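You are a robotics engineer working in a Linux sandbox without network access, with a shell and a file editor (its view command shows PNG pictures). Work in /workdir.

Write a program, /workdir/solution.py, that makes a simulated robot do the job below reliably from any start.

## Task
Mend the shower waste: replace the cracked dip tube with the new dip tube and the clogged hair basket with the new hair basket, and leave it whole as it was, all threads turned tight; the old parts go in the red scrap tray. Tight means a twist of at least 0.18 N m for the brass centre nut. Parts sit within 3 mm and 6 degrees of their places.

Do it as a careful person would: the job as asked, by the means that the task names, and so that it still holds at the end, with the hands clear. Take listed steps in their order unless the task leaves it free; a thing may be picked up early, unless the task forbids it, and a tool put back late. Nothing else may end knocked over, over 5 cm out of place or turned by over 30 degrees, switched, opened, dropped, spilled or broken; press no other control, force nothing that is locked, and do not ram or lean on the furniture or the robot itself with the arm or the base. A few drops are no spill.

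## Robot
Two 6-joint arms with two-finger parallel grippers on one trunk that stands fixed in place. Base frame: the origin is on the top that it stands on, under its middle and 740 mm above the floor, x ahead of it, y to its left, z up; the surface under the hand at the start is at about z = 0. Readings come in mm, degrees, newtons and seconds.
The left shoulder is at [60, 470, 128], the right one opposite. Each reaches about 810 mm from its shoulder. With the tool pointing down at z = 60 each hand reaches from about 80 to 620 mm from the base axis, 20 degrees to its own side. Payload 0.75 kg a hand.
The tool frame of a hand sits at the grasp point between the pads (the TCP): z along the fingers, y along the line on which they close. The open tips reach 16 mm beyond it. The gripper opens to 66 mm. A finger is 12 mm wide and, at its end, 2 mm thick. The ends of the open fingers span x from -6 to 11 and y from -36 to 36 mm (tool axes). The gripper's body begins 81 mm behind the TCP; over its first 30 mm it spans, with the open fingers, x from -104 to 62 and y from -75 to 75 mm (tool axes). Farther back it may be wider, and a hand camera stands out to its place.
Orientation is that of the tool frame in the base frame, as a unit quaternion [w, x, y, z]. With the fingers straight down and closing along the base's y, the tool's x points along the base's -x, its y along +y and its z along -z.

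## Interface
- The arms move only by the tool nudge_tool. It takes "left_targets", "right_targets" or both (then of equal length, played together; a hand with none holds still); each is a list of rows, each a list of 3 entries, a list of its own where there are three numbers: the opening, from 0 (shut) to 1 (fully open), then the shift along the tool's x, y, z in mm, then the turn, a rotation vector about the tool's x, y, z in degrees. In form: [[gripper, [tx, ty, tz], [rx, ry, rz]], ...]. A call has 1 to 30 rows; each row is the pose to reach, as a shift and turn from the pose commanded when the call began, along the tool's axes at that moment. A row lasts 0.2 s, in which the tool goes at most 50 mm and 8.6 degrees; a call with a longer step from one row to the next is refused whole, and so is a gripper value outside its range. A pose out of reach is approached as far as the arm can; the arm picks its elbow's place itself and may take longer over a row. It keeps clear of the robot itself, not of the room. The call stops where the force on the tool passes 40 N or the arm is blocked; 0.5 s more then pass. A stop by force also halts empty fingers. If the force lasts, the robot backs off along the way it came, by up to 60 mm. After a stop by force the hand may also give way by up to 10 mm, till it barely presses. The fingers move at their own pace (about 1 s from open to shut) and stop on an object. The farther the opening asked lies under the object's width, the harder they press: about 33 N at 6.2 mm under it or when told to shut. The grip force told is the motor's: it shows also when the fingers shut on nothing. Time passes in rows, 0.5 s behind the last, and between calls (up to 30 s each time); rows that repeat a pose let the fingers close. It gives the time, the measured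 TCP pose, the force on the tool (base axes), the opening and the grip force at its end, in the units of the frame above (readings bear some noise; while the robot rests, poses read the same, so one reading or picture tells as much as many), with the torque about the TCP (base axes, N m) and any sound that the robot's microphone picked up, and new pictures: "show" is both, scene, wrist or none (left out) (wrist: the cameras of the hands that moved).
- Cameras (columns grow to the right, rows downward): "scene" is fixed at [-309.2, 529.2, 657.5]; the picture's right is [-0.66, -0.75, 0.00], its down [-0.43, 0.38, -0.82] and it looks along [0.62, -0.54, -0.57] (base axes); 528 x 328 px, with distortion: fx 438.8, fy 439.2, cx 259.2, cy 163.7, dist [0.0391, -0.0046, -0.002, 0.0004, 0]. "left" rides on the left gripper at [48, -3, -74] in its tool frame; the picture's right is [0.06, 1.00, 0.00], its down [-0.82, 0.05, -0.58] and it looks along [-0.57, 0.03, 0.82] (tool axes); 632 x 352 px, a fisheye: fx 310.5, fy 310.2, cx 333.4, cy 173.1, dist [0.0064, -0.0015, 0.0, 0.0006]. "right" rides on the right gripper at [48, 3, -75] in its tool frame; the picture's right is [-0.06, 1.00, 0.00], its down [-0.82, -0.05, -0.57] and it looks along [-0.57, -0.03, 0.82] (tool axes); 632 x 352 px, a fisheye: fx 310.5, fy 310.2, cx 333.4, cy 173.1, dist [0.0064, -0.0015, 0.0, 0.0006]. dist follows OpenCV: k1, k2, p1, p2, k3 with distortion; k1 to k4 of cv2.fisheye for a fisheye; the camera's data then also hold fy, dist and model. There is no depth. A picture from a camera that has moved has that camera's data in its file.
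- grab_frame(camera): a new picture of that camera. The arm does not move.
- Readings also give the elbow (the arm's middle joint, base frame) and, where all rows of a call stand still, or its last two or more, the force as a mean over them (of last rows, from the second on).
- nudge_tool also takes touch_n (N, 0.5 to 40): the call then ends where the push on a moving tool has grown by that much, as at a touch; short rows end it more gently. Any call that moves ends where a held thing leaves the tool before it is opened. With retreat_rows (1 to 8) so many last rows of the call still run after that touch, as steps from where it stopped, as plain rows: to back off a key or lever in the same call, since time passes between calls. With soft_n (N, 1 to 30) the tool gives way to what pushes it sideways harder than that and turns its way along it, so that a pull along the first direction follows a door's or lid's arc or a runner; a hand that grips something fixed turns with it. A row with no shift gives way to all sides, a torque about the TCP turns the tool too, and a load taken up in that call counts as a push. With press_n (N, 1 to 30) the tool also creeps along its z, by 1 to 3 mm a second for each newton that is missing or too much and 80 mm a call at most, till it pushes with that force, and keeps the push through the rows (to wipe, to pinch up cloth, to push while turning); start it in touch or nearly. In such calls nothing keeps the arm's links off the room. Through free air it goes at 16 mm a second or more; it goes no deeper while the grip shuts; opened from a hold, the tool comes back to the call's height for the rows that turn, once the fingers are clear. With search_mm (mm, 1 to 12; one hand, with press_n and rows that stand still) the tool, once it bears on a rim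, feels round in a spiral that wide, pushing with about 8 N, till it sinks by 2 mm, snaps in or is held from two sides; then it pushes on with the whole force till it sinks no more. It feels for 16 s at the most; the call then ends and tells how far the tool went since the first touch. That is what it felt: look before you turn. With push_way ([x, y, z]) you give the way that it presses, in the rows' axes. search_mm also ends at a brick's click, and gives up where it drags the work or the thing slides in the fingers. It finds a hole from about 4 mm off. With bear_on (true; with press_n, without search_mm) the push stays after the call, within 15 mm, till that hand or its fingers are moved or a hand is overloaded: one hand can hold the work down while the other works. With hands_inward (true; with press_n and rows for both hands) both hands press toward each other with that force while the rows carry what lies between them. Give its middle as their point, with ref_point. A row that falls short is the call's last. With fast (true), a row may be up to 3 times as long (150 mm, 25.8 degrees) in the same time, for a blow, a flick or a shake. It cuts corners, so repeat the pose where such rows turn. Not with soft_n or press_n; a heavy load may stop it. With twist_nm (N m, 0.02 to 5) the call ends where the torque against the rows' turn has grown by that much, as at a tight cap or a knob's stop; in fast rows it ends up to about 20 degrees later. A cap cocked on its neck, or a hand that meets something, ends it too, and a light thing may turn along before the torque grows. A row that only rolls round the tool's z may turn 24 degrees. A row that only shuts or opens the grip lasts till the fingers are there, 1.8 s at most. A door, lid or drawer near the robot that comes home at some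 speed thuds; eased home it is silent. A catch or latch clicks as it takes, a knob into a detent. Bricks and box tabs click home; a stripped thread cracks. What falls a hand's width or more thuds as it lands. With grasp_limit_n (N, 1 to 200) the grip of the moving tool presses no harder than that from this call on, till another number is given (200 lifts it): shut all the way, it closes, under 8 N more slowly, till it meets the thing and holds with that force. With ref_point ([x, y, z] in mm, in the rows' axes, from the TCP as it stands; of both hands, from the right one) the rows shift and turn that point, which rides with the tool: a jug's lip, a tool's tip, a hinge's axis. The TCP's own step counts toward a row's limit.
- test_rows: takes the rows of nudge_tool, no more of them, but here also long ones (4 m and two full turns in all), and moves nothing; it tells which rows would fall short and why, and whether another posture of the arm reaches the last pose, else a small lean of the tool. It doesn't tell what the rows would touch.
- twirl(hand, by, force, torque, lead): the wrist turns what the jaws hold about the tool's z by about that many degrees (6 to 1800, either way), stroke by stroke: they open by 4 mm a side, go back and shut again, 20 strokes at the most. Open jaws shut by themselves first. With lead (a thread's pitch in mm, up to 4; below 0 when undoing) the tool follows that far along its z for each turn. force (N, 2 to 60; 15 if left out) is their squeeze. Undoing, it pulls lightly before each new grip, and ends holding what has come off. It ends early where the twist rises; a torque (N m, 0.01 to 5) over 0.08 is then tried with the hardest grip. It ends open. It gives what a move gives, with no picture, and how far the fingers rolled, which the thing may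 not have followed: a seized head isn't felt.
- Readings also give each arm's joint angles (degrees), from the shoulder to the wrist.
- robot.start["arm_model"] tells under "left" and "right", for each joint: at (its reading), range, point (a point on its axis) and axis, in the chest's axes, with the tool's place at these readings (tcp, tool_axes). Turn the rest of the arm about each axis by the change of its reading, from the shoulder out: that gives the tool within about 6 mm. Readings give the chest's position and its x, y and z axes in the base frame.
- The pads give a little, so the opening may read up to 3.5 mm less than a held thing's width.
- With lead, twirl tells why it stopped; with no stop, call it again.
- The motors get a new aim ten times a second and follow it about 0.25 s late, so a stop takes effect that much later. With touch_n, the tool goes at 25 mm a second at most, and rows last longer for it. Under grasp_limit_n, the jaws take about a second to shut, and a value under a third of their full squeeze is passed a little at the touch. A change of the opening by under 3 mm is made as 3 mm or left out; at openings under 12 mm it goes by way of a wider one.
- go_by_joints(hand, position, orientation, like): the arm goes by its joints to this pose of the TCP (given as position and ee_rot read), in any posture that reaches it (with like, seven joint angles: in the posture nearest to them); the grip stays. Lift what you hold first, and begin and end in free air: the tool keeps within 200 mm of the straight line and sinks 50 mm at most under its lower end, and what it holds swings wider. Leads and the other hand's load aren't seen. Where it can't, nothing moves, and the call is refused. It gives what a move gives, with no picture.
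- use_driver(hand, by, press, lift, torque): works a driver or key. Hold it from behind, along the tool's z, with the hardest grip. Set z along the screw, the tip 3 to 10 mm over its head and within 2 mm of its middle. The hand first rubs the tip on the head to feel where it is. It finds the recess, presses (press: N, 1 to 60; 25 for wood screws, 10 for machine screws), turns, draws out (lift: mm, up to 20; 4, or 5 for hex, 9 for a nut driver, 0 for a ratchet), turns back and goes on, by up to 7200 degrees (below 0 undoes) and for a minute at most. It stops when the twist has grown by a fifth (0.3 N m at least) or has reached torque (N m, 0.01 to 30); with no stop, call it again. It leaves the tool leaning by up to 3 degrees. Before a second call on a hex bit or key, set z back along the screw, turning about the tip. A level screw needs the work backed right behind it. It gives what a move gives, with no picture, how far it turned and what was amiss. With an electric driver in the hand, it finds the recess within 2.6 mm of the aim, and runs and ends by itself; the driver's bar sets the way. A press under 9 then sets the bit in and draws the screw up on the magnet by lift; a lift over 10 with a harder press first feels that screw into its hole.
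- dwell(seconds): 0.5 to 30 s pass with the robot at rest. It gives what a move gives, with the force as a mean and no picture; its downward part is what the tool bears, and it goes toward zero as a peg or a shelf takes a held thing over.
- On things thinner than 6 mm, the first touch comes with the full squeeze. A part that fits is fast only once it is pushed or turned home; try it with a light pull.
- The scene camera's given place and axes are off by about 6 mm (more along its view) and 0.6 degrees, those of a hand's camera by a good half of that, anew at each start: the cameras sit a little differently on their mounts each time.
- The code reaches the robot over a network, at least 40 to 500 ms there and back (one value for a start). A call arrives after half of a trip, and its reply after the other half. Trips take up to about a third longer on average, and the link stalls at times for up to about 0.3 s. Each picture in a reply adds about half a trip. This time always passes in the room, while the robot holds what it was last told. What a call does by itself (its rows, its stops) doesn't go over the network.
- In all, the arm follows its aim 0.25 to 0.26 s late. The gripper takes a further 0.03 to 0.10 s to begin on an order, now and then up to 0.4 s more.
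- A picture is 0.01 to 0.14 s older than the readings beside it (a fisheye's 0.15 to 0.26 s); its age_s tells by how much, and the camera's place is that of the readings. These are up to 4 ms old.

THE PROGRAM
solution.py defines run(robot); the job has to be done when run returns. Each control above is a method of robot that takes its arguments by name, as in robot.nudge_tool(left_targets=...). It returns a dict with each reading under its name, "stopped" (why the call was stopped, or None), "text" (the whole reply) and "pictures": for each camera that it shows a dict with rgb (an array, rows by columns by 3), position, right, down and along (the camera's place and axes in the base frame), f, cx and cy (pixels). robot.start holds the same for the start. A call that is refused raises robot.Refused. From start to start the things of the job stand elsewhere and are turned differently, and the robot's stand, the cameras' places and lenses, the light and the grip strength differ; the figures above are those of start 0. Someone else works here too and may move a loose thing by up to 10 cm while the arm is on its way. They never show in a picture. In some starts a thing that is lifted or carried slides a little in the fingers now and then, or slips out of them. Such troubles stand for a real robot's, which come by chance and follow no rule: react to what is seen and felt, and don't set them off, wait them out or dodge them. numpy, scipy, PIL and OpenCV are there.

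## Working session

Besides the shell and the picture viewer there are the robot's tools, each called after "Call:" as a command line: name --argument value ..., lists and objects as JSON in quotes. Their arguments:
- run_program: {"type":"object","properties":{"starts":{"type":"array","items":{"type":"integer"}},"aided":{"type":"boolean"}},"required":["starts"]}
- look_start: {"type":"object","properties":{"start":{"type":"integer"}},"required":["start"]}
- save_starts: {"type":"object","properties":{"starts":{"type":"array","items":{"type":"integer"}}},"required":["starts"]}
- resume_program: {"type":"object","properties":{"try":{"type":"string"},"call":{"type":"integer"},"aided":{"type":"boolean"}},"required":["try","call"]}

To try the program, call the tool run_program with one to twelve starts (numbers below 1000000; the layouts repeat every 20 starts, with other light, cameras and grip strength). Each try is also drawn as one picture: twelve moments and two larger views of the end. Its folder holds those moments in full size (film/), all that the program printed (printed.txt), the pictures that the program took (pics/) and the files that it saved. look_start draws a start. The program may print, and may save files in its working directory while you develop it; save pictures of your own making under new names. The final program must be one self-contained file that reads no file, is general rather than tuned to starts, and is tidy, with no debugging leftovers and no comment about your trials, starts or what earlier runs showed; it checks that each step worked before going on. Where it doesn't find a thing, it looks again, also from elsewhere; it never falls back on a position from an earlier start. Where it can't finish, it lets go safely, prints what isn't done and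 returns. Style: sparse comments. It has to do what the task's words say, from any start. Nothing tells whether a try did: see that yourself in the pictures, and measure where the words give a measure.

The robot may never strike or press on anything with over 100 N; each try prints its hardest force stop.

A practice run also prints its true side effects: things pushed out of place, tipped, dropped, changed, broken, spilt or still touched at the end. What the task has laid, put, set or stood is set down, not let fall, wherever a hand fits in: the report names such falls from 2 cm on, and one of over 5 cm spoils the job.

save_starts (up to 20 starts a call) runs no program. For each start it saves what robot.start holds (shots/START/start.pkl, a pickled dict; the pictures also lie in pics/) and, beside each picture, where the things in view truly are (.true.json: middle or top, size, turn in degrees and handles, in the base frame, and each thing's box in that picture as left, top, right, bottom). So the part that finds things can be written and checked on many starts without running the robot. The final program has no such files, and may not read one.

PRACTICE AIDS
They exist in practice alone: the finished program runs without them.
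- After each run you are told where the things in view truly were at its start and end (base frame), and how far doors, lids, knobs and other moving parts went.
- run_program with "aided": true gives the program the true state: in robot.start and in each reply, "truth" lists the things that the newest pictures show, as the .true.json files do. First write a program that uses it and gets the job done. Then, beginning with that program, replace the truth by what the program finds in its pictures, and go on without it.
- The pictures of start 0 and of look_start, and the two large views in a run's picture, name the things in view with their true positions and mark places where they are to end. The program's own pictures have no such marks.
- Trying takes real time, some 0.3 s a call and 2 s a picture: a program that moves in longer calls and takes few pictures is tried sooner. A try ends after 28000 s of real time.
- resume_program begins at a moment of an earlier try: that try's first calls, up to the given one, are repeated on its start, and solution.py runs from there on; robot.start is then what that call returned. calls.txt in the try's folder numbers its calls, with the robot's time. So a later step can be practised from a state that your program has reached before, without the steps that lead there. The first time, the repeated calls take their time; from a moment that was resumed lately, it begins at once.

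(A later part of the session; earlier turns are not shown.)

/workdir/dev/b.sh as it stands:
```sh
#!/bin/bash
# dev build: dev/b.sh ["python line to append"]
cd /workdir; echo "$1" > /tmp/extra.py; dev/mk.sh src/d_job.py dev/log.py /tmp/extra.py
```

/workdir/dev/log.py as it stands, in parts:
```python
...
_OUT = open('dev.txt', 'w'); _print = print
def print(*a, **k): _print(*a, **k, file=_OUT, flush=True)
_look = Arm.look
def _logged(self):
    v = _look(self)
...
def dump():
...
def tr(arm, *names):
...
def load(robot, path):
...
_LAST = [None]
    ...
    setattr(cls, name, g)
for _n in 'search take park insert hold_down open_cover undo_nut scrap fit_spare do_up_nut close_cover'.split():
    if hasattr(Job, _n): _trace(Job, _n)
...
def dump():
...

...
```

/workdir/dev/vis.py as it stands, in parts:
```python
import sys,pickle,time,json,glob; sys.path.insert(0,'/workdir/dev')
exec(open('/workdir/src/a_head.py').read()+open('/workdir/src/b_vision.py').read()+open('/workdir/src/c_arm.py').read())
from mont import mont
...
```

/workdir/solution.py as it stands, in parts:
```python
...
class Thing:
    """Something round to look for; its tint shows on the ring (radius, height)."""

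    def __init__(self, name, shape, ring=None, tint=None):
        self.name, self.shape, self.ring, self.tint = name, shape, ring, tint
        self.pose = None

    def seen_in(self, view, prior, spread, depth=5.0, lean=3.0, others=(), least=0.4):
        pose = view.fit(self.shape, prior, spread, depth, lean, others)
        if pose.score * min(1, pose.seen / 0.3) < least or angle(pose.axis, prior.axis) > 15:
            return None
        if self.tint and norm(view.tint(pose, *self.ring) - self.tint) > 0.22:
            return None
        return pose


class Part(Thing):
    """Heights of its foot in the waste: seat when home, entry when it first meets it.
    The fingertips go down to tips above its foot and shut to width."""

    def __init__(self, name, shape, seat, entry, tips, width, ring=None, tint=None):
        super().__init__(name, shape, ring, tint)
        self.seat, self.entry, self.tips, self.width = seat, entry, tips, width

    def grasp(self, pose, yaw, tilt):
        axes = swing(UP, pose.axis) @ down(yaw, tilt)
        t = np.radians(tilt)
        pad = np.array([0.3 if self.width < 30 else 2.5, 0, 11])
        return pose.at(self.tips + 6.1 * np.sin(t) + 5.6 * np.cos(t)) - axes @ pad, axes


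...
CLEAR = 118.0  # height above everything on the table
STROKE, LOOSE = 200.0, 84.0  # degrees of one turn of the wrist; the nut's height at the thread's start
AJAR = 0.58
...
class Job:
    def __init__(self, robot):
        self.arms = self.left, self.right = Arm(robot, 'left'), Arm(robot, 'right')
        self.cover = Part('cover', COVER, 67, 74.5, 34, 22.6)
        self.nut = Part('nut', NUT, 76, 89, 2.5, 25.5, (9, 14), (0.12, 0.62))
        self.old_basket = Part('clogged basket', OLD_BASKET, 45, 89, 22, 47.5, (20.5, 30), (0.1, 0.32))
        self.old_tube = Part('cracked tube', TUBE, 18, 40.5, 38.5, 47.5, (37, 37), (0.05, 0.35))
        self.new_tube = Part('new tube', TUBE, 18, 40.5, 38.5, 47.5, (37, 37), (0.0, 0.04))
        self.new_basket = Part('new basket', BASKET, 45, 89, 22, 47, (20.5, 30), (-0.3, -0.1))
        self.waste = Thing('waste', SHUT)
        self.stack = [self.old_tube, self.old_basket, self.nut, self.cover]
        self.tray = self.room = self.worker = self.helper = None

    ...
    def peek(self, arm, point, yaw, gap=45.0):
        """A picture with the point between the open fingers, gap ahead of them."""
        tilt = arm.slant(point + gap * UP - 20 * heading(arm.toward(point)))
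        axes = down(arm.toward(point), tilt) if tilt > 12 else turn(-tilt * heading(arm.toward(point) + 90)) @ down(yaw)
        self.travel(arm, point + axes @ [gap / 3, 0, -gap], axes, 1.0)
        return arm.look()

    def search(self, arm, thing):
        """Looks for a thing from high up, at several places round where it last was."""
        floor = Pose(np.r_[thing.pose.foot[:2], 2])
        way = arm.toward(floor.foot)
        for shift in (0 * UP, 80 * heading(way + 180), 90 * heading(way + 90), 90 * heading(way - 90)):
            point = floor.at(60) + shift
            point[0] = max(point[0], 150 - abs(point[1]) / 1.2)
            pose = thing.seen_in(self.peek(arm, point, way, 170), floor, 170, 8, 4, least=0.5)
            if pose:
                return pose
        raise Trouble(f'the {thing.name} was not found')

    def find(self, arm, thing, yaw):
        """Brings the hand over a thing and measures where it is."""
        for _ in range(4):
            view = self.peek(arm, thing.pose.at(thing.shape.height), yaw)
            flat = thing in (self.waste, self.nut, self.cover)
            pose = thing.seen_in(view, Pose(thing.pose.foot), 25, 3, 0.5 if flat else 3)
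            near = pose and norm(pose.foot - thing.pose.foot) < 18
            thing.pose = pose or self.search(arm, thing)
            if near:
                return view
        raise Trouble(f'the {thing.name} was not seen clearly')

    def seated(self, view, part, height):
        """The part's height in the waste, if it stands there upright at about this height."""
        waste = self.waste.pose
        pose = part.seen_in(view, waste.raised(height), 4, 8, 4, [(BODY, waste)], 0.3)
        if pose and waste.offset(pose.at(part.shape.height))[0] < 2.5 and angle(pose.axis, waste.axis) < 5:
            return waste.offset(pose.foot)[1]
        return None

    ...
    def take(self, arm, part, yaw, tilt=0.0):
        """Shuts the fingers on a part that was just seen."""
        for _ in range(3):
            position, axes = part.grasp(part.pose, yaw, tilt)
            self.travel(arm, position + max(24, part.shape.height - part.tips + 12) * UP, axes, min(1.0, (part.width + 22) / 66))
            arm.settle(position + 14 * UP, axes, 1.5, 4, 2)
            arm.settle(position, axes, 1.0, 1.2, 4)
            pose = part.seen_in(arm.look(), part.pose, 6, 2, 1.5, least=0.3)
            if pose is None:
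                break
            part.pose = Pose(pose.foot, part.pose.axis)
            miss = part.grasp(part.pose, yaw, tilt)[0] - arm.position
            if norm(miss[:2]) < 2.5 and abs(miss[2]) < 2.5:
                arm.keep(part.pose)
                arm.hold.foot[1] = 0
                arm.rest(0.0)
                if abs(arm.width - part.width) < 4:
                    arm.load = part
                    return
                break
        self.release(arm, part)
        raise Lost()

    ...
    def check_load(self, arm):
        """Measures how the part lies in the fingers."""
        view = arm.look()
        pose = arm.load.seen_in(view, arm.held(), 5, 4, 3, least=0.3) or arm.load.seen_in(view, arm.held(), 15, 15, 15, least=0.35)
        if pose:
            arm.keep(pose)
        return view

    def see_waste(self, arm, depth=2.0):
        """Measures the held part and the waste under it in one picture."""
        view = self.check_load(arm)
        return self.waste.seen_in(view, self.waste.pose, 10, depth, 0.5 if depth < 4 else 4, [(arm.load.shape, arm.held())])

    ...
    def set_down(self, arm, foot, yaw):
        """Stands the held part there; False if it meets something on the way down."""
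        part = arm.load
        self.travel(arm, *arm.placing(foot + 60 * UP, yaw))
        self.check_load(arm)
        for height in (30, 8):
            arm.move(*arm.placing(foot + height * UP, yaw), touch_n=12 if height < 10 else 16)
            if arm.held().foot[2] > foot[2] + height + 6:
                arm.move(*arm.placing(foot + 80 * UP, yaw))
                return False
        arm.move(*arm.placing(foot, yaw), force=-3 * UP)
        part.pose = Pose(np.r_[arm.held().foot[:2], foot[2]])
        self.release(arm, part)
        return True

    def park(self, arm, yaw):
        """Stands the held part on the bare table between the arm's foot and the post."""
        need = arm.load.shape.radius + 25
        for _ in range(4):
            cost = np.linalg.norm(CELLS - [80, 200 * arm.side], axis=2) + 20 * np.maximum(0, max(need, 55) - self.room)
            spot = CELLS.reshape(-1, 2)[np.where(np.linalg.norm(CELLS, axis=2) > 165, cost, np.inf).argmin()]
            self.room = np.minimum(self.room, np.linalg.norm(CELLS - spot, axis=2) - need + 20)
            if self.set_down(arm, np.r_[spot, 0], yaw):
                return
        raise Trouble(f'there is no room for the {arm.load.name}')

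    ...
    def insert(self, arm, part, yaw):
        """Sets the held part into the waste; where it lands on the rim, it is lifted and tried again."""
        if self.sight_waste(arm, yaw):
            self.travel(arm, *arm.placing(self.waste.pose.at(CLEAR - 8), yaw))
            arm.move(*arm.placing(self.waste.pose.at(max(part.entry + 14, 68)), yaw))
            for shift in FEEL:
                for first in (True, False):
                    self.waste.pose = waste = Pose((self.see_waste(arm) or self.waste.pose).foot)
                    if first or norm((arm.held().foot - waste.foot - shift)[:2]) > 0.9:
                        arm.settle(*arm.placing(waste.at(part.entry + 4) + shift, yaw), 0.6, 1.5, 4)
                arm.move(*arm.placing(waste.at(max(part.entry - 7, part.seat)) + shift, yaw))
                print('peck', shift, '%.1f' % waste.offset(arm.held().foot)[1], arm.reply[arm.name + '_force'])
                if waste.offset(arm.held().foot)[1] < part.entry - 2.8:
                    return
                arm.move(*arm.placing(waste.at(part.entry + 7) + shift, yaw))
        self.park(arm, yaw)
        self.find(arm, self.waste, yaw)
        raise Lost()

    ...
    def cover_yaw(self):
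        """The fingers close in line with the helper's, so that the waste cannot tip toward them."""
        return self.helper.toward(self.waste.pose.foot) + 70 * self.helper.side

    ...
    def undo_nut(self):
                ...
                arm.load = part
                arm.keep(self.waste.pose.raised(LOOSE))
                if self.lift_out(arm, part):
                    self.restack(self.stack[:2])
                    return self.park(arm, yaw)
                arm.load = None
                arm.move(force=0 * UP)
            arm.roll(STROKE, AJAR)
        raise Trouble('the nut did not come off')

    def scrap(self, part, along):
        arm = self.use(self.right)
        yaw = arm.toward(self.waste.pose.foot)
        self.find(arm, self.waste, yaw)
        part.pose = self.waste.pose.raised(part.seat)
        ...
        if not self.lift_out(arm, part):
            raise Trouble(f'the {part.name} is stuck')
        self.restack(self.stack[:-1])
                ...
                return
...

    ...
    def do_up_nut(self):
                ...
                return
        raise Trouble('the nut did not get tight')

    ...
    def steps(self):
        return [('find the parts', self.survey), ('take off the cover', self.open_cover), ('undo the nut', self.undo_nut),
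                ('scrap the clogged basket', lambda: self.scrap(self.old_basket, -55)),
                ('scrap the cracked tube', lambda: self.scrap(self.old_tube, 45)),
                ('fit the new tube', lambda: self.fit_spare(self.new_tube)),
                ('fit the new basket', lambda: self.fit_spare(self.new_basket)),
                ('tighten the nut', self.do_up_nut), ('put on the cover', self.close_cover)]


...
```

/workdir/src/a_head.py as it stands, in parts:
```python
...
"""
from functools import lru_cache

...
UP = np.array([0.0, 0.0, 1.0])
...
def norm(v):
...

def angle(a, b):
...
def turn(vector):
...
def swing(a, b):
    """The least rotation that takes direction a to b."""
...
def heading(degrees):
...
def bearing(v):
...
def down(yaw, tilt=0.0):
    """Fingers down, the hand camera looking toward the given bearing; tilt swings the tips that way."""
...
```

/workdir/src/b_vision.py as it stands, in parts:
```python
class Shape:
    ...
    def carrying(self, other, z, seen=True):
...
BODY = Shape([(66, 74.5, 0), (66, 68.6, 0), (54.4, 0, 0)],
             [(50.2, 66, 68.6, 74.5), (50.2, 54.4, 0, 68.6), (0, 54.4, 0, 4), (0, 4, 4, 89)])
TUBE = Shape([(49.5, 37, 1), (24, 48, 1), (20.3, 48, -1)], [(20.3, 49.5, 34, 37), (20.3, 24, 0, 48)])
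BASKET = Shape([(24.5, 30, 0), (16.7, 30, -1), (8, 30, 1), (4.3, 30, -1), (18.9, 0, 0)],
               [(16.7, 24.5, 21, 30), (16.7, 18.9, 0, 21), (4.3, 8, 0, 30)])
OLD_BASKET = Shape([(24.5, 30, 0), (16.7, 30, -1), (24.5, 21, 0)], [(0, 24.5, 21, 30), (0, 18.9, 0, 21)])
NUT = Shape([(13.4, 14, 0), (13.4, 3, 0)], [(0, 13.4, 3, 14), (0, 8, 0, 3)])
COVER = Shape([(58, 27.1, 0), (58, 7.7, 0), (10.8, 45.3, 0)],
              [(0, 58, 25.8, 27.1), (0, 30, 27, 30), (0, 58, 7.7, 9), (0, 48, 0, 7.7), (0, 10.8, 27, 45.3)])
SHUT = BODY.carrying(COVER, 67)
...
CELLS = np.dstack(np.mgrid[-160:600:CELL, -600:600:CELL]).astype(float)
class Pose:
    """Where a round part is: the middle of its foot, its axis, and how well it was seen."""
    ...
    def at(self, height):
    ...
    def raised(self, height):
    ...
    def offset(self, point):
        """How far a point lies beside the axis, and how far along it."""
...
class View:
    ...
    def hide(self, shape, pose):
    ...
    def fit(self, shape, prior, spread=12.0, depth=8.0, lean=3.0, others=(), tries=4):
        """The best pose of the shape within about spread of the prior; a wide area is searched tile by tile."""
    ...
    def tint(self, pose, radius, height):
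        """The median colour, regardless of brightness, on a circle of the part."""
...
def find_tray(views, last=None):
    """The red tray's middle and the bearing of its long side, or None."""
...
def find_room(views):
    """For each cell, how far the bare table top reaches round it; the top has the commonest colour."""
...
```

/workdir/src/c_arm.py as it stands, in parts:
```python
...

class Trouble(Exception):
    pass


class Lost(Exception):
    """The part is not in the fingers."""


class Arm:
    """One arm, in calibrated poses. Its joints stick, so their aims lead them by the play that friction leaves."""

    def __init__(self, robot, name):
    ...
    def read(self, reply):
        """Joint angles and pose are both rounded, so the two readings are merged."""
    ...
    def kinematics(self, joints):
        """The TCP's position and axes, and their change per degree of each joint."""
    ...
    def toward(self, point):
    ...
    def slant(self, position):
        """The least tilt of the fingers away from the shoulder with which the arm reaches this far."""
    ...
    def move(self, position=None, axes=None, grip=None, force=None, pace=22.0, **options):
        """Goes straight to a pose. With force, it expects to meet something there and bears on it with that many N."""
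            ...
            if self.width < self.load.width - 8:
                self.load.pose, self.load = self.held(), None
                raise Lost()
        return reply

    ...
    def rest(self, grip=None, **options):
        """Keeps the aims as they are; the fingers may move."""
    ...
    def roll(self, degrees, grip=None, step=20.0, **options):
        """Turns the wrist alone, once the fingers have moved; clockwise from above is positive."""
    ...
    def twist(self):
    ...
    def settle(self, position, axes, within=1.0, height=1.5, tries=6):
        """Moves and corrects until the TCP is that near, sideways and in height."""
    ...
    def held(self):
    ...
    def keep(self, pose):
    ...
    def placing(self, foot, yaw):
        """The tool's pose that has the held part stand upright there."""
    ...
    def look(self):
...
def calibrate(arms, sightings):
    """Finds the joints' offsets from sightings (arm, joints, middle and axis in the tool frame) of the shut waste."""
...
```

```bash
cd /workdir; cp src/d_job.py /tmp/d_job_old.py; cat > src/d_job.py <<'E'


class Thing:
    """Something round to look for; its tint shows on the ring (radius, height)."""

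    def __init__(self, name, shape, ring=None, tint=None):
        self.name, self.shape, self.ring, self.tint = name, shape, ring, tint
        self.pose = None

    def seen_in(self, view, prior, spread, depth=5.0, lean=3.0, others=(), least=0.4):
        pose = view.fit(self.shape, prior, spread, depth, lean, others)
        if pose.score * min(1, pose.seen / 0.3) < least or angle(pose.axis, prior.axis) > 12 + lean:
            return None
        if self.tint and norm(view.tint(pose, *self.ring) - self.tint) > 0.22:
            return None
        return pose


class Part(Thing):
    """Heights of its foot in the waste: seat when home, entry when it first meets it.
    The fingertips go down to tips above its foot and shut to width."""

    def __init__(self, name, shape, seat, entry, tips, width, ring=None, tint=None):
        super().__init__(name, shape, ring, tint)
        self.seat, self.entry, self.tips, self.width = seat, entry, tips, width

    def grasp(self, pose, yaw, tilt):
        axes = swing(UP, pose.axis) @ down(yaw, tilt)
        t = np.radians(tilt)
        pad = np.array([0.3 if self.width < 30 else 2.5, 0, 11])
        return pose.at(self.tips + 6.1 * np.sin(t) + 5.6 * np.cos(t)) - axes @ pad, axes


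SURVEY = [(250, 110, 0), (140, 130, 0), (170, 280, 0), (70, 290, -85)]
HOME = np.array([150.0, 320.0, 220.0])
TIP = np.array([3.4, 0.0, 16.6])
CLEAR = 118.0  # height above everything on the table
STROKE, LOOSE = 200.0, 84.0  # degrees of one turn of the wrist; the nut's height at the thread's start
AJAR = 0.58
FEEL = [np.zeros(3)] * 3 + [r * heading(a) for r in (1.2, 2.2) for a in (0, 180, 90, 270)]


class Job:
    def __init__(self, robot):
        self.arms = self.left, self.right = Arm(robot, 'left'), Arm(robot, 'right')
        self.cover = Part('cover', COVER, 67, 74.5, 34, 22.6)
        self.nut = Part('nut', NUT, 76, 89, 2.5, 25.5, (9, 14), (0.12, 0.62))
        self.old_basket = Part('clogged basket', OLD_BASKET, 45, 89, 23.5, 47.5, (20.5, 30), (0.1, 0.32))
        self.old_tube = Part('cracked tube', TUBE, 18, 40.5, 38.5, 47.5, (37, 37), (0.05, 0.35))
        self.new_tube = Part('new tube', TUBE, 18, 40.5, 38.5, 47.5, (37, 37), (0.0, 0.04))
        self.new_basket = Part('new basket', BASKET, 45, 89, 22, 47, (20.5, 30), (-0.3, -0.1))
        self.waste = Thing('waste', SHUT)
        self.stack = [self.old_tube, self.old_basket, self.nut, self.cover]
        self.tray = self.room = self.worker = self.helper = None

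    def restack(self, stack):
        self.stack, self.waste.shape = stack, BODY
        for part in stack:
            self.waste.shape = self.waste.shape.carrying(part.shape, part.seat, part is self.cover)

    def unstack(self, part):
        self.restack([other for other in self.stack if other is not part])

    # ---- getting about and looking

    def travel(self, arm, position, axes, grip=None):
        """Goes to a pose by way of a safe height; False if it is out of reach."""
        height = CLEAR + (norm(arm.hold.foot) - 12 if arm.load else 22)
        legs = [(position, axes, grip)]
        if norm((position - arm.position)[:2]) > 30 or angle(arm.axes[:, 0], axes[:, 0]) > 30:
            if position[2] < height - 8:
                legs.insert(0, (np.r_[position[:2], height], axes, grip))
            if arm.position[2] < height - 8:
                legs.insert(0, (np.r_[arm.position[:2], height], arm.axes, None))
        for leg in legs:
            if arm.move(*leg)['stopped']:
                return False
        if norm(arm.position - position) > 12:
            arm.move(position, axes)
        return norm(arm.position - position) < 15

    def withdraw(self, arm):
        if norm(arm.position - HOME * [1, arm.side, 1]) > 30:
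            self.travel(arm, HOME * [1, arm.side, 1], down(-40 * arm.side), 1.0)

    def use(self, arm):
        self.withdraw(self.left if arm is self.right else self.right)
        return arm

    def peek(self, arm, point, yaw, gap=45.0):
        """A picture with the point between the open fingers, gap ahead of them."""
        tilt = arm.slant(point + gap * UP - 20 * heading(arm.toward(point)))
        axes = down(arm.toward(point), tilt) if tilt > 12 else turn(-tilt * heading(arm.toward(point) + 90)) @ down(yaw)
        self.travel(arm, point + axes @ [gap / 3, 0, -gap], axes, 1.0)
        return arm.look()

    def search(self, arm, thing):
        """Looks for a thing from high up, at several places round where it last was."""
        floor = Pose(np.r_[thing.pose.foot[:2], 2])
        way = arm.toward(floor.foot)
        for shift in (0 * UP, 80 * heading(way + 180), 90 * heading(way + 90), 90 * heading(way - 90)):
            point = floor.at(60) + shift
            point[0] = max(point[0], 150 - abs(point[1]) / 1.2)
            pose = thing.seen_in(self.peek(arm, point, way, 170), floor, 170, 8, 4, least=0.5)
            if pose:
                return pose
        raise Trouble(f'the {thing.name} was not found')

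    def find(self, arm, thing, yaw):
        """Brings the hand over a thing and measures where it is."""
        for _ in range(4):
            view = self.peek(arm, thing.pose.at(thing.shape.height), yaw)
            flat = thing in (self.waste, self.nut, self.cover)
            pose = thing.seen_in(view, Pose(thing.pose.foot), 25, 3, 0.5 if flat else 3)
            near = pose and norm(pose.foot - thing.pose.foot) < 18
            thing.pose = pose or self.search(arm, thing)
            if near:
                return view
        raise Trouble(f'the {thing.name} was not seen clearly')

    def seated(self, view, part, height):
        """The part's height in the waste, if it stands there upright at about this height."""
        waste = self.waste.pose
        pose = part.seen_in(view, waste.raised(height), 4, 8, 4, [(BODY, waste)], 0.3)
        if pose and waste.offset(pose.at(part.shape.height))[0] < 2.5 and angle(pose.axis, waste.axis) < 5:
            return waste.offset(pose.foot)[1]
        return None

    def locate(self, arm, part):
        """Finds out where a part went that got away."""
        self.unstack(part)
        self.release(arm, part)
        if self.waste.pose.offset(part.pose.foot)[0] < 90:
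            view, waste = self.find(arm, self.waste, arm.toward(self.waste.pose.foot)), self.waste.pose
            for height in np.linspace(part.seat, part.entry, 4):
                pose = part.seen_in(view, waste.raised(height), 12, 8, 10, [(BODY, waste)], 0.45)
                if pose:
                    part.pose = pose
                    return
        part.pose = self.search(arm, part)

    def survey(self):
        shots = []
        for arm in self.arms:
            for x, y, yaw in SURVEY:
                arm.move([x, y * arm.side, 250], down(yaw * arm.side))
                shots.append((arm, arm.look(), arm.joints))
        fits = [view.fit(SHUT, Pose([260, -20, 0]), 170, 15, 4) for _, view, _ in shots[0:2] + shots[4:6]]
        waste = max(fits, key=lambda p: p.score * min(1, p.seen / 0.7))
        for arm in self.arms:
            way = arm.toward(waste.foot)
            for swivel, least in ((0, 0), (-0.8 * way, 0), (0, 25)):
                tilt = max(least, arm.slant(waste.at(165) - 50 * heading(way)))
                axes = down(way, tilt) @ turn([0, 0, -swivel])
                arm.move(waste.at(100) + axes @ [35, 0, -75], axes)
                shots.append((arm, arm.look(), arm.joints))
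            self.withdraw(arm)
        sightings = []
        for arm, view, joints in shots:
            pose, (position, axes, _) = view.fit(SHUT, waste, 28, 15, 4), arm.kinematics(joints)
            if pose.score > 0.4 and pose.seen > 0.55:
                sightings.append((arm, joints, (pose.at(90) - position) @ axes, pose.axis @ axes))
        self.waste.pose = calibrate(self.arms, sightings)
        for arm, view, joints in shots:
            position, axes, _ = arm.kinematics(joints + arm.offsets)
            view.eye, view.axes = position + axes @ arm.eye, axes @ arm.gaze
        views = [view for _, view, _ in shots]
        self.tray = find_tray(views[4:8])
        for part in (self.new_tube, self.new_basket):
            poses = [part.seen_in(view, Pose([280, 230, 5]), 170, least=0.5) for view in views[:3]]
            part.pose = max(filter(None, poses), key=lambda p: p.score * p.seen, default=Pose([280, 230, 5]))
        self.worker, self.helper = sorted(self.arms, key=lambda arm: norm(self.waste.pose.foot - arm.shoulder))
        views = []
        for arm in (self.helper, self.worker):
            for x in (-20, 100):
                arm.move([x, 235 * arm.side, 250], down(0))
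                views.append(arm.look())
        self.room = find_room(views)

    # ---- handling

    def take(self, arm, part, yaw, tilt=0.0):
        """Shuts the fingers on a part that was just seen."""
        for _ in range(3):
            position, axes = part.grasp(part.pose, yaw, tilt)
            above = position + max(24, part.shape.height - part.tips + 12) * UP
            if not self.travel(arm, above, axes, min(1.0, (part.width + 22) / 66)):
                break
            arm.settle(position + 14 * UP, axes, 1.5, 4, 2)
            arm.settle(position, axes, 1.0, 1.0, 4)
            pose = part.seen_in(arm.look(), part.pose, 6, 2, 1.5, least=0.3)
            if pose is None:
                break
            part.pose = Pose(pose.foot, part.pose.axis)
            miss = part.grasp(part.pose, yaw, tilt)[0] - arm.position
            if norm(miss[:2]) < 2.5 and abs(miss[2]) < 2:
                arm.keep(part.pose)
                arm.hold.foot[1] = 0
                arm.rest(0.0)
                if abs(arm.width - part.width) < 4:
                    arm.load = part
                    return
                break
        self.release(arm, part)
        raise Retry(f'the {part.name} could not be gripped')

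    def fetch(self, arm, part, yaw, tilt=0.0):
        """Picks up a part that is loose."""
        self.find(arm, part, yaw)
        self.take(arm, part, yaw, max(tilt, arm.slant(part.pose.at(CLEAR + 40))))
        arm.move(arm.position + 20 * UP)
        arm.move(arm.position + 30 * UP)

    def release(self, arm, part):
        arm.load = None
        arm.move(force=0 * UP)
        arm.rest(min(1.0, (part.width + 14) / 66))
        arm.move(arm.position + 35 * UP)

    def check_load(self, arm):
        """Measures how the part lies in the fingers."""
        view = arm.look()
        pose = arm.load.seen_in(view, arm.held(), 5, 4, 3, least=0.3) or arm.load.seen_in(view, arm.held(), 15, 15, 15, least=0.35)
        if pose:
            arm.keep(pose)
        return view

    def see_waste(self, arm):
        """Measures the held part and the waste under it in one picture."""
        pose = self.waste.seen_in(self.check_load(arm), self.waste.pose, 10, 2, 0.5, [(arm.load.shape, arm.held())])
        self.waste.pose = Pose((pose or self.waste.pose).foot)
        return pose

    def lift_out(self, arm, part):
        """Draws the held part out of the waste; False if what lies under it comes along."""
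        position, axes = arm.position, arm.axes
        arm.move(position + 11 * UP, axes)
        under, pose = (self.old_tube, self.waste.pose.raised(18)) if part is self.old_basket else (self.waste, self.waste.pose)
        seen = under.seen_in(self.check_load(arm), pose.raised(4), 8, 10, 4, [(part.shape, arm.held())])
        if seen and seen.foot[2] > pose.foot[2] + 5:
            arm.move(position, axes, force=-2 * UP)
            return False
        self.unstack(part)
        for height in range(25, int(part.entry - part.seat) + 30, 20):
            arm.move(position + height * UP, axes)
        return True

    def set_down(self, arm, foot, yaw):
        """Stands the held part there; False if it meets something on the way down."""
        part = arm.load
        if not self.travel(arm, *arm.placing(foot + 60 * UP, yaw)):
            return False
        self.check_load(arm)
        for height in (30, 8):
            arm.move(*arm.placing(foot + height * UP, yaw), touch_n=12 if height < 10 else 16)
            if arm.held().foot[2] > foot[2] + height + 6:
                arm.move(*arm.placing(foot + 80 * UP, yaw))
                return False
        arm.move(*arm.placing(foot, yaw), force=-3 * UP)
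        part.pose = Pose(np.r_[arm.held().foot[:2], foot[2]])
        self.release(arm, part)
        return True

    def park(self, arm, yaw):
        """Stands the held part on the bare table between the arm's foot and the post."""
        def distance(point):
            return np.linalg.norm(CELLS - point[:2], axis=2)

        room = self.room
        for part in (self.cover, self.nut):
            if part is not arm.load and part not in self.stack:
                room = np.minimum(room, distance(part.pose.foot) - part.shape.radius)
        cost = distance(np.array([70, 200 * arm.side])) + 10 * np.maximum(0, max(arm.load.shape.radius + 20, 45) - room)
        cost[(distance(0 * UP) < 150) | (abs(distance(arm.shoulder) - 350) > 125) | (room < arm.load.shape.radius + 5)] = np.inf
        for _ in range(5):
            spot = np.r_[CELLS.reshape(-1, 2)[cost.argmin()], 0]
            print('spot', spot, room.flat[cost.argmin()])
            if np.isfinite(cost.min()) and self.set_down(arm, spot, yaw):
                return
            cost[distance(spot) < 45] = np.inf
        raise Trouble(f'there is no room for the {arm.load.name}')

    def waste_is_there(self, arm, yaw):
        """A wide part hides the waste from above, so it is then seen from the side."""
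        part, waste = arm.load, self.waste.pose
        if part.shape.radius < 30:
            return self.travel(arm, *arm.placing(waste.at(CLEAR - 8), yaw)) and self.see_waste(arm)
        way = arm.toward(waste.foot)
        self.travel(arm, *arm.placing(waste.at(CLEAR) - 165 * heading(way), way + 95 * arm.side))
        view = self.check_load(arm)
        view.hide(part.shape, arm.held())
        pose = self.waste.seen_in(view, waste, 14, 3, 0.5, least=0.22)
        print('sight', pose and (pose.foot - waste.foot, round(pose.score, 2), round(pose.seen, 2)))
        return pose and norm(pose.foot - waste.foot) < 12 and self.travel(arm, *arm.placing(waste.at(CLEAR - 8), yaw))

    def insert(self, arm, part, yaw):
        """Sets the held part into the waste; where it lands on the rim, it is lifted and tried again."""
        if self.waste_is_there(arm, yaw):
            arm.move(*arm.placing(self.waste.pose.at(max(part.entry + 14, 68)), yaw))
            for shift in FEEL:
                for first in (True, False):
                    self.see_waste(arm)
                    waste = self.waste.pose
                    if first or norm((arm.held().foot - waste.foot - shift)[:2]) > 0.9:
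                        arm.settle(*arm.placing(waste.at(part.entry + 4) + shift, yaw), 0.6, 1.5, 4)
                arm.move(*arm.placing(waste.at(max(part.entry - 7, part.seat)) + shift, yaw))
                print('peck', shift, '%.1f' % waste.offset(arm.held().foot)[1], arm.reply[arm.name + '_force'])
                if waste.offset(arm.held().foot)[1] < part.entry - 2.8:
                    return
                arm.move(*arm.placing(waste.at(part.entry + 7) + shift, yaw))
        self.park(arm, yaw)
        self.find(arm, self.waste, yaw)
        raise Retry(f'the {part.name} did not go in')

    def press_home(self, arm, height, yaw, forces):
        waste = self.waste.pose
        for step in np.arange(waste.offset(arm.held().foot)[1] - 15, height + 4, -15):
            arm.move(*arm.placing(waste.at(step), yaw))
        for force in forces:
            arm.move(*arm.placing(waste.at(height), yaw), force=-force * UP)
            print('press', force, '%.1f' % waste.offset(arm.held().foot)[1])
            if waste.offset(arm.held().foot)[1] < height + 1.5:
                break

    def leave_seated(self, arm, part, yaw, within):
        self.release(arm, part)
        self.restack(self.stack + [part])
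        part.pose = self.waste.pose.raised(part.seat)
        height = self.seated(self.find(arm, self.waste, yaw), part, part.seat)
        print(part.name, 'seated', height); tr(arm, 'new', 'cover', 'nut', 'body')
        if height is None or height > part.seat + within:
            raise Lost(arm, part)

    # ---- the cover

    def hold_down(self, arm):
        """Sets the shut fingertips, coming in low, on the ledge between the cover and the flange's edge."""
        way = arm.toward(self.waste.pose.foot)
        inward, axes, radius = heading(way), down(way, 55) @ turn([0, 0, -90 * arm.side]), 58.5
        spot = self.waste.pose.at(100) - radius * inward
        arm.move(spot - 130 * inward + 106 * UP, down(way + 90 * arm.side), grip=1.0)
        arm.move(spot - 50 * axes[:, 2], axes)
        pose = self.waste.seen_in(arm.look(), self.waste.pose, 14, 6, 1.5, least=0.3)
        arm.rest(0.0)
        for _ in range(4 if pose else 0):
            spot = pose.at(75.5) - radius * inward - axes @ TIP
            arm.settle(spot + 7 * UP, axes, 0.8, 2.5, 4)
            arm.move(spot, axes, force=-2 * UP)
            pose = self.waste.seen_in(arm.look(), pose, 6, 3, 1.5, least=0.3) or pose
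            beside, height = pose.offset(arm.position + arm.axes @ TIP)
            print('ledge %.1f %.1f' % (beside, height))
            if 58.3 < beside < 61.2 and abs(height - 75) < 2.5:
                return arm.position, axes
            radius += np.clip(59.7 - beside, -2, 2) * 0.7
            arm.move(spot + 8 * UP - 3 * inward, axes)
        raise Retry('the waste could not be held down')

    def let_up(self, arm):
        way = arm.toward(self.waste.pose.foot)
        arm.move(arm.position + 8 * UP - 45 * arm.axes[:, 2])
        arm.move(self.waste.pose.at(206) - 190 * heading(way), down(way + 90 * arm.side), grip=1.0)
        self.withdraw(arm)

    def cover_yaw(self):
        """The fingers close in line with the helper's, so that the waste cannot tip toward them."""
        return self.helper.toward(self.waste.pose.foot) + 70 * self.helper.side

    def pull_cover(self, arm, helper, yaw):
        part, ledge = self.cover, self.hold_down(helper)
        push = 0.25 * heading(helper.toward(self.waste.pose.foot)) - UP
        self.find(arm, self.waste, yaw)
        part.pose = self.waste.pose.raised(part.seat)
        self.take(arm, part, yaw)
        position, axes = arm.position, arm.axes
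        for force in range(6, 36, 4):
            if force != 10:
                helper.move(*ledge, force=max(10, force - 4) * push)
            popped = 'pop' in arm.move(position, axes, force=force * UP)['text']
            print('pull', force, arm.position - position, helper.position - ledge[0])
            if popped or arm.position[2] > position[2] + 9:
                arm.move(position + 32 * UP, axes)
                break
            if helper.read(arm.reply) and helper.position[2] < ledge[0][2] - 5:
                break
        helper.read(arm.reply)
        if arm.position[2] < position[2] + 25 or norm(helper.position - ledge[0]) > 6:
            arm.move(position, axes, force=-2 * UP)
            self.release(arm, part)
            raise Retry('the cover did not come off')
        self.unstack(part)

    def open_cover(self):
        arm, yaw = self.use(self.worker), self.cover_yaw()
        if self.cover in self.stack:
            self.find(arm, self.waste, yaw)
            arm.move(arm.position + 30 * UP - 30 * heading(arm.toward(arm.position)))
            try:
                self.pull_cover(arm, self.helper, yaw)
            finally:
                self.let_up(self.helper)
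        else:
            self.fetch(arm, self.cover, yaw)
        self.park(arm, yaw)

    def close_cover(self):
        arm, part, yaw = self.use(self.worker), self.cover, self.cover_yaw()
        self.find(arm, self.waste, yaw)
        self.fetch(arm, part, yaw)
        self.insert(arm, part, yaw)
        for force in range(4, 36, 5):
            arm.move(*arm.placing(self.waste.pose.at(part.seat), yaw), force=-force * UP)
            print('push', force, '%.1f' % self.waste.pose.offset(arm.held().foot)[1], arm.reply[arm.name + '_force'])
            if 'click' in arm.reply['text']:
                break
        self.leave_seated(arm, part, yaw, 1.5)

    # ---- the nut

    def nut_yaw(self):
        return 0.35 * self.worker.toward(self.waste.pose.foot)

    def centre_on_nut(self, arm, height, yaw):
        """Measures the nut between the open fingers and corrects their place; gives its height, if it is seen."""
        view = arm.look()
        self.waste.pose = Pose((self.waste.seen_in(view, self.waste.pose, 6, 2, 0.5) or self.waste.pose).foot)
        seen = self.seated(view, self.nut, height)
        position, axes = self.nut.grasp(self.waste.pose.raised(max(self.nut.seat + 0.5, seen or height)), yaw, 0)
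        if norm(arm.position - position) > 1.5:
            arm.settle(position, axes, 1.0, 1.0, 4)
        return seen

    def grip_nut(self, arm, height, yaw, press):
        """Turns the open fingers to yaw, shuts them on the nut and bears down, so that the waste stays put."""
        arm.move(force=0 * UP)
        arm.roll(bearing(-arm.axes[:, 0]) - yaw, AJAR)
        seen = self.centre_on_nut(arm, height, yaw)
        arm.rest(0.0)
        arm.move(force=-press * UP)
        return seen

    def undo_nut(self):
        arm, part, yaw = self.use(self.worker), self.nut, self.nut_yaw()
        if part not in self.stack:
            self.fetch(arm, part, yaw)
            return self.park(arm, yaw)
        start = yaw - STROKE / 2
        height = self.seated(self.find(arm, self.waste, yaw), part, part.seat + 3) or part.seat
        self.travel(arm, *part.grasp(self.waste.pose.raised(height + 20), start, 0), AJAR)
        self.centre_on_nut(arm, height, start)
        self.grip_nut(arm, height, start, 12)
        arm.roll(-45, step=5)
        arm.move(force=0 * UP)
        arm.roll(45 - STROKE)
        for stroke in range(1, 25):
            arm.roll(STROKE, AJAR)
            height = min(LOOSE, height + 0.7)
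            if stroke % 3 == 1:
                height = self.centre_on_nut(arm, height, start) or height
                print('%.1f' % height, end=' ')
            arm.roll(-STROKE, 0.0)
            if height > LOOSE - 0.8 and stroke % 3 == 0:
                arm.load = part
                arm.keep(self.waste.pose.raised(LOOSE))
                if self.lift_out(arm, part):
                    return self.park(arm, yaw)
                print('nut still on')
                arm.load = None
                arm.move(force=0 * UP)
        self.release(arm, part)
        raise Retry('the nut did not come off')

    def run_nut_down(self, arm, start):
        """Turns the nut until it meets its seat; gives the twist that the wrist reads while the nut runs free."""
        height, drags = LOOSE, []
        for stroke in range(20):
            height = self.grip_nut(arm, height - 0.6, start, 6) or height - 0.7
            near = height < self.nut.seat + 1.3
            print('%.1f' % height, end=' ')
            if stroke > 5 and height > LOOSE - 1.5:
                break
            if not arm.roll(STROKE, step=7 if near else 20, twist_nm=0.1 if near else 0.2)['stopped']:
                drags.append(arm.twist())
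            elif near:
                return np.median(drags)
        self.release(arm, self.nut)
        raise Retry('the nut did not run down')

    def do_up_nut(self):
        arm, part, yaw = self.use(self.worker), self.nut, self.nut_yaw()
        if part in self.stack:
            self.undo_nut()
        self.fetch(arm, part, yaw)
        self.insert(arm, part, yaw)
        self.press_home(arm, LOOSE, yaw, (3,))
        arm.load = None
        self.restack(self.stack + [part])
        drag = self.run_nut_down(arm, yaw + STROKE / 2)
        for enough in (0.33, 0.3, 0.27, 0.24, 0.22):
            self.grip_nut(arm, part.seat, yaw + 20, 6)
            twists = [0]
            while len(twists) < 15 and min(twists[-2:]) < 0.33:
                arm.roll(3)
                twists.append(arm.twist() - drag)
            print('twists', np.round(np.array(twists) * 100).astype(int))
            if np.convolve(twists, [0.5, 0.5]).max() >= enough:
                return self.release(arm, part)
        self.release(arm, part)
        raise Trouble('the nut did not get tight')

    # ---- the tube and the basket

    def in_tray(self, part):
        middle, way = self.tray
        return (abs((part.pose.at(part.shape.height / 2) - middle) @ turn(way * UP))[:2] < [90, 70]).all()

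    def scrap(self, part):
        arm = self.use(self.right)
        yaw, tilt = arm.toward(self.waste.pose.foot), arm.slant(self.waste.pose.at(CLEAR + 40))
        if part in self.stack:
            self.find(arm, self.waste, yaw)
            part.pose = self.waste.pose.raised(part.seat)
            self.take(arm, part, yaw, tilt)
            if not self.lift_out(arm, part):
                self.release(arm, part)
                part.tips += 1
                raise Retry(f'the {part.name} is stuck')
        elif self.in_tray(part):
            return
        else:
            self.fetch(arm, part, arm.toward(part.pose.foot))
        for attempt in range(6):
            spot = self.tray_spot(part)
            yaw = arm.toward(spot)
            aside = 2.4 * part.shape.radius * (-1) ** attempt * heading(yaw - 90)
            self.travel(arm, *arm.placing(spot + (CLEAR + 20 * attempt) * UP + aside - 40 * heading(yaw), yaw))
            view = self.check_load(arm)
            view.hide(part.shape, arm.held())
            tray = find_tray([view], self.tray)
            print('tray', self.tray, tray)
            self.tray = tray or self.tray
            if tray and norm(self.tray_spot(part) - spot) < 25 and self.set_down(arm, self.tray_spot(part), yaw):
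                break
        else:
            raise Trouble('no place was found in the tray')
        view = self.peek(arm, part.pose.at(30), yaw, 150)
        self.tray = find_tray([view], self.tray) or self.tray
        if not (part.seen_in(view, part.pose, 15) and self.in_tray(part)):
            raise Lost(arm, part)

    def tray_spot(self, part):
        spots = [self.tray[0] + along * heading(self.tray[1]) for along in (-50, 50)]
        return spots[0] if part is self.old_basket else max(spots, key=lambda spot: norm(spot - self.old_basket.pose.foot))

    def fit_spare(self, part):
        arm = self.use(self.left)
        self.fetch(arm, part, arm.toward(part.pose.foot), arm.slant(self.waste.pose.at(CLEAR + 40)))
        yaw = arm.toward(self.waste.pose.foot)
        self.insert(arm, part, yaw)
        self.press_home(arm, part.seat, yaw, (3, 8, 14))
        self.leave_seated(arm, part, yaw, 4)

    # ---- the whole job

    def steps(self):
        return [('find the parts', self.survey),
                ('take off the cover', self.open_cover),
                ('undo the nut', self.undo_nut),
                ('scrap the clogged basket', lambda: self.scrap(self.old_basket)),
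                ('scrap the cracked tube', lambda: self.scrap(self.old_tube)),
                ('fit the new tube', lambda: self.fit_spare(self.new_tube)),
                ('fit the new basket', lambda: self.fit_spare(self.new_basket)),
                ('tighten the nut', self.do_up_nut),
                ('put on the cover', self.close_cover)]

    def attempt(self, step):
        for _ in range(6):
            try:
                return step()
            except Retry as retry:
                reason = str(retry)
            except Lost as lost:
                arm, part = lost.args
                reason = f'the {part.name} got away'
                self.locate(arm, part)
            print(f'Again: {reason}.')
        raise Trouble(reason)

    def leave(self):
        for arm in sorted(self.arms, key=lambda arm: arm.load is not None):
            if arm.load:
                with suppress(Trouble, Lost):
                    self.park(arm, bearing(-arm.axes[:, 0]))
            if not arm.load:
                self.withdraw(arm)


def run(robot):
    job = Job(robot)
    steps = job.steps()
    try:
        while steps:
            job.attempt(steps[0][1])
            steps.pop(0)
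    except (Trouble, robot.Refused) as trouble:
        print(f'Stopped, as {trouble}. Not done: {", ".join(name for name, _ in steps)}.')
    job.leave()
E
python3 - <<'E'
s=open('src/c_arm.py').read()
s=s.replace('''class Trouble(Exception):
    pass


class Lost(Exception):
    """The part is not in the fingers."""
''','''class Trouble(Exception):
    """The job cannot go on."""


class Retry(Exception):
    """The step has to be begun again."""


class Lost(Exception):
    """Names an arm and a part that is not where that arm should have it."""
''')
s=s.replace('''                self.load.pose, self.load = self.held(), None
                raise Lost()''','''                part, self.load = self.load, None
                part.pose = self.held()
                raise Lost(self, part)''')
open('src/c_arm.py','w').write(s)
s=open('src/a_head.py').read()
s=s.replace("from functools","from contextlib import suppress\nfrom functools")
open('src/a_head.py','w').write(s)
s=open('dev/log.py').read()
s=s.replace("'search take park insert hold_down open_cover undo_nut scrap fit_spare do_up_nut close_cover'","'search locate take park insert hold_down open_cover undo_nut scrap fit_spare do_up_nut close_cover leave'")
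s=s.replace("def print(*a, **k): _print(*a, **k, file=_OUT, flush=True)","def print(*a, **k):\n    _print(*a, **k, file=_OUT, flush=True)\n    if a and str(a[0]).startswith(('Again', 'Stopped')): _print('t%.0f' % _LAST[0]['time_s'], *a)")
s+='''
_leave = Job.leave
def _left(self):
    try: _leave(self)
    finally: dump()
Job.leave = _left
'''
open('dev/log.py','w').write(s)
E
dev/b.sh; df -h /workdir | tail -1; du -sh runs
```

```text
/dev/vda        252G  2.9G   79G   4% /
1.4G	runs
```

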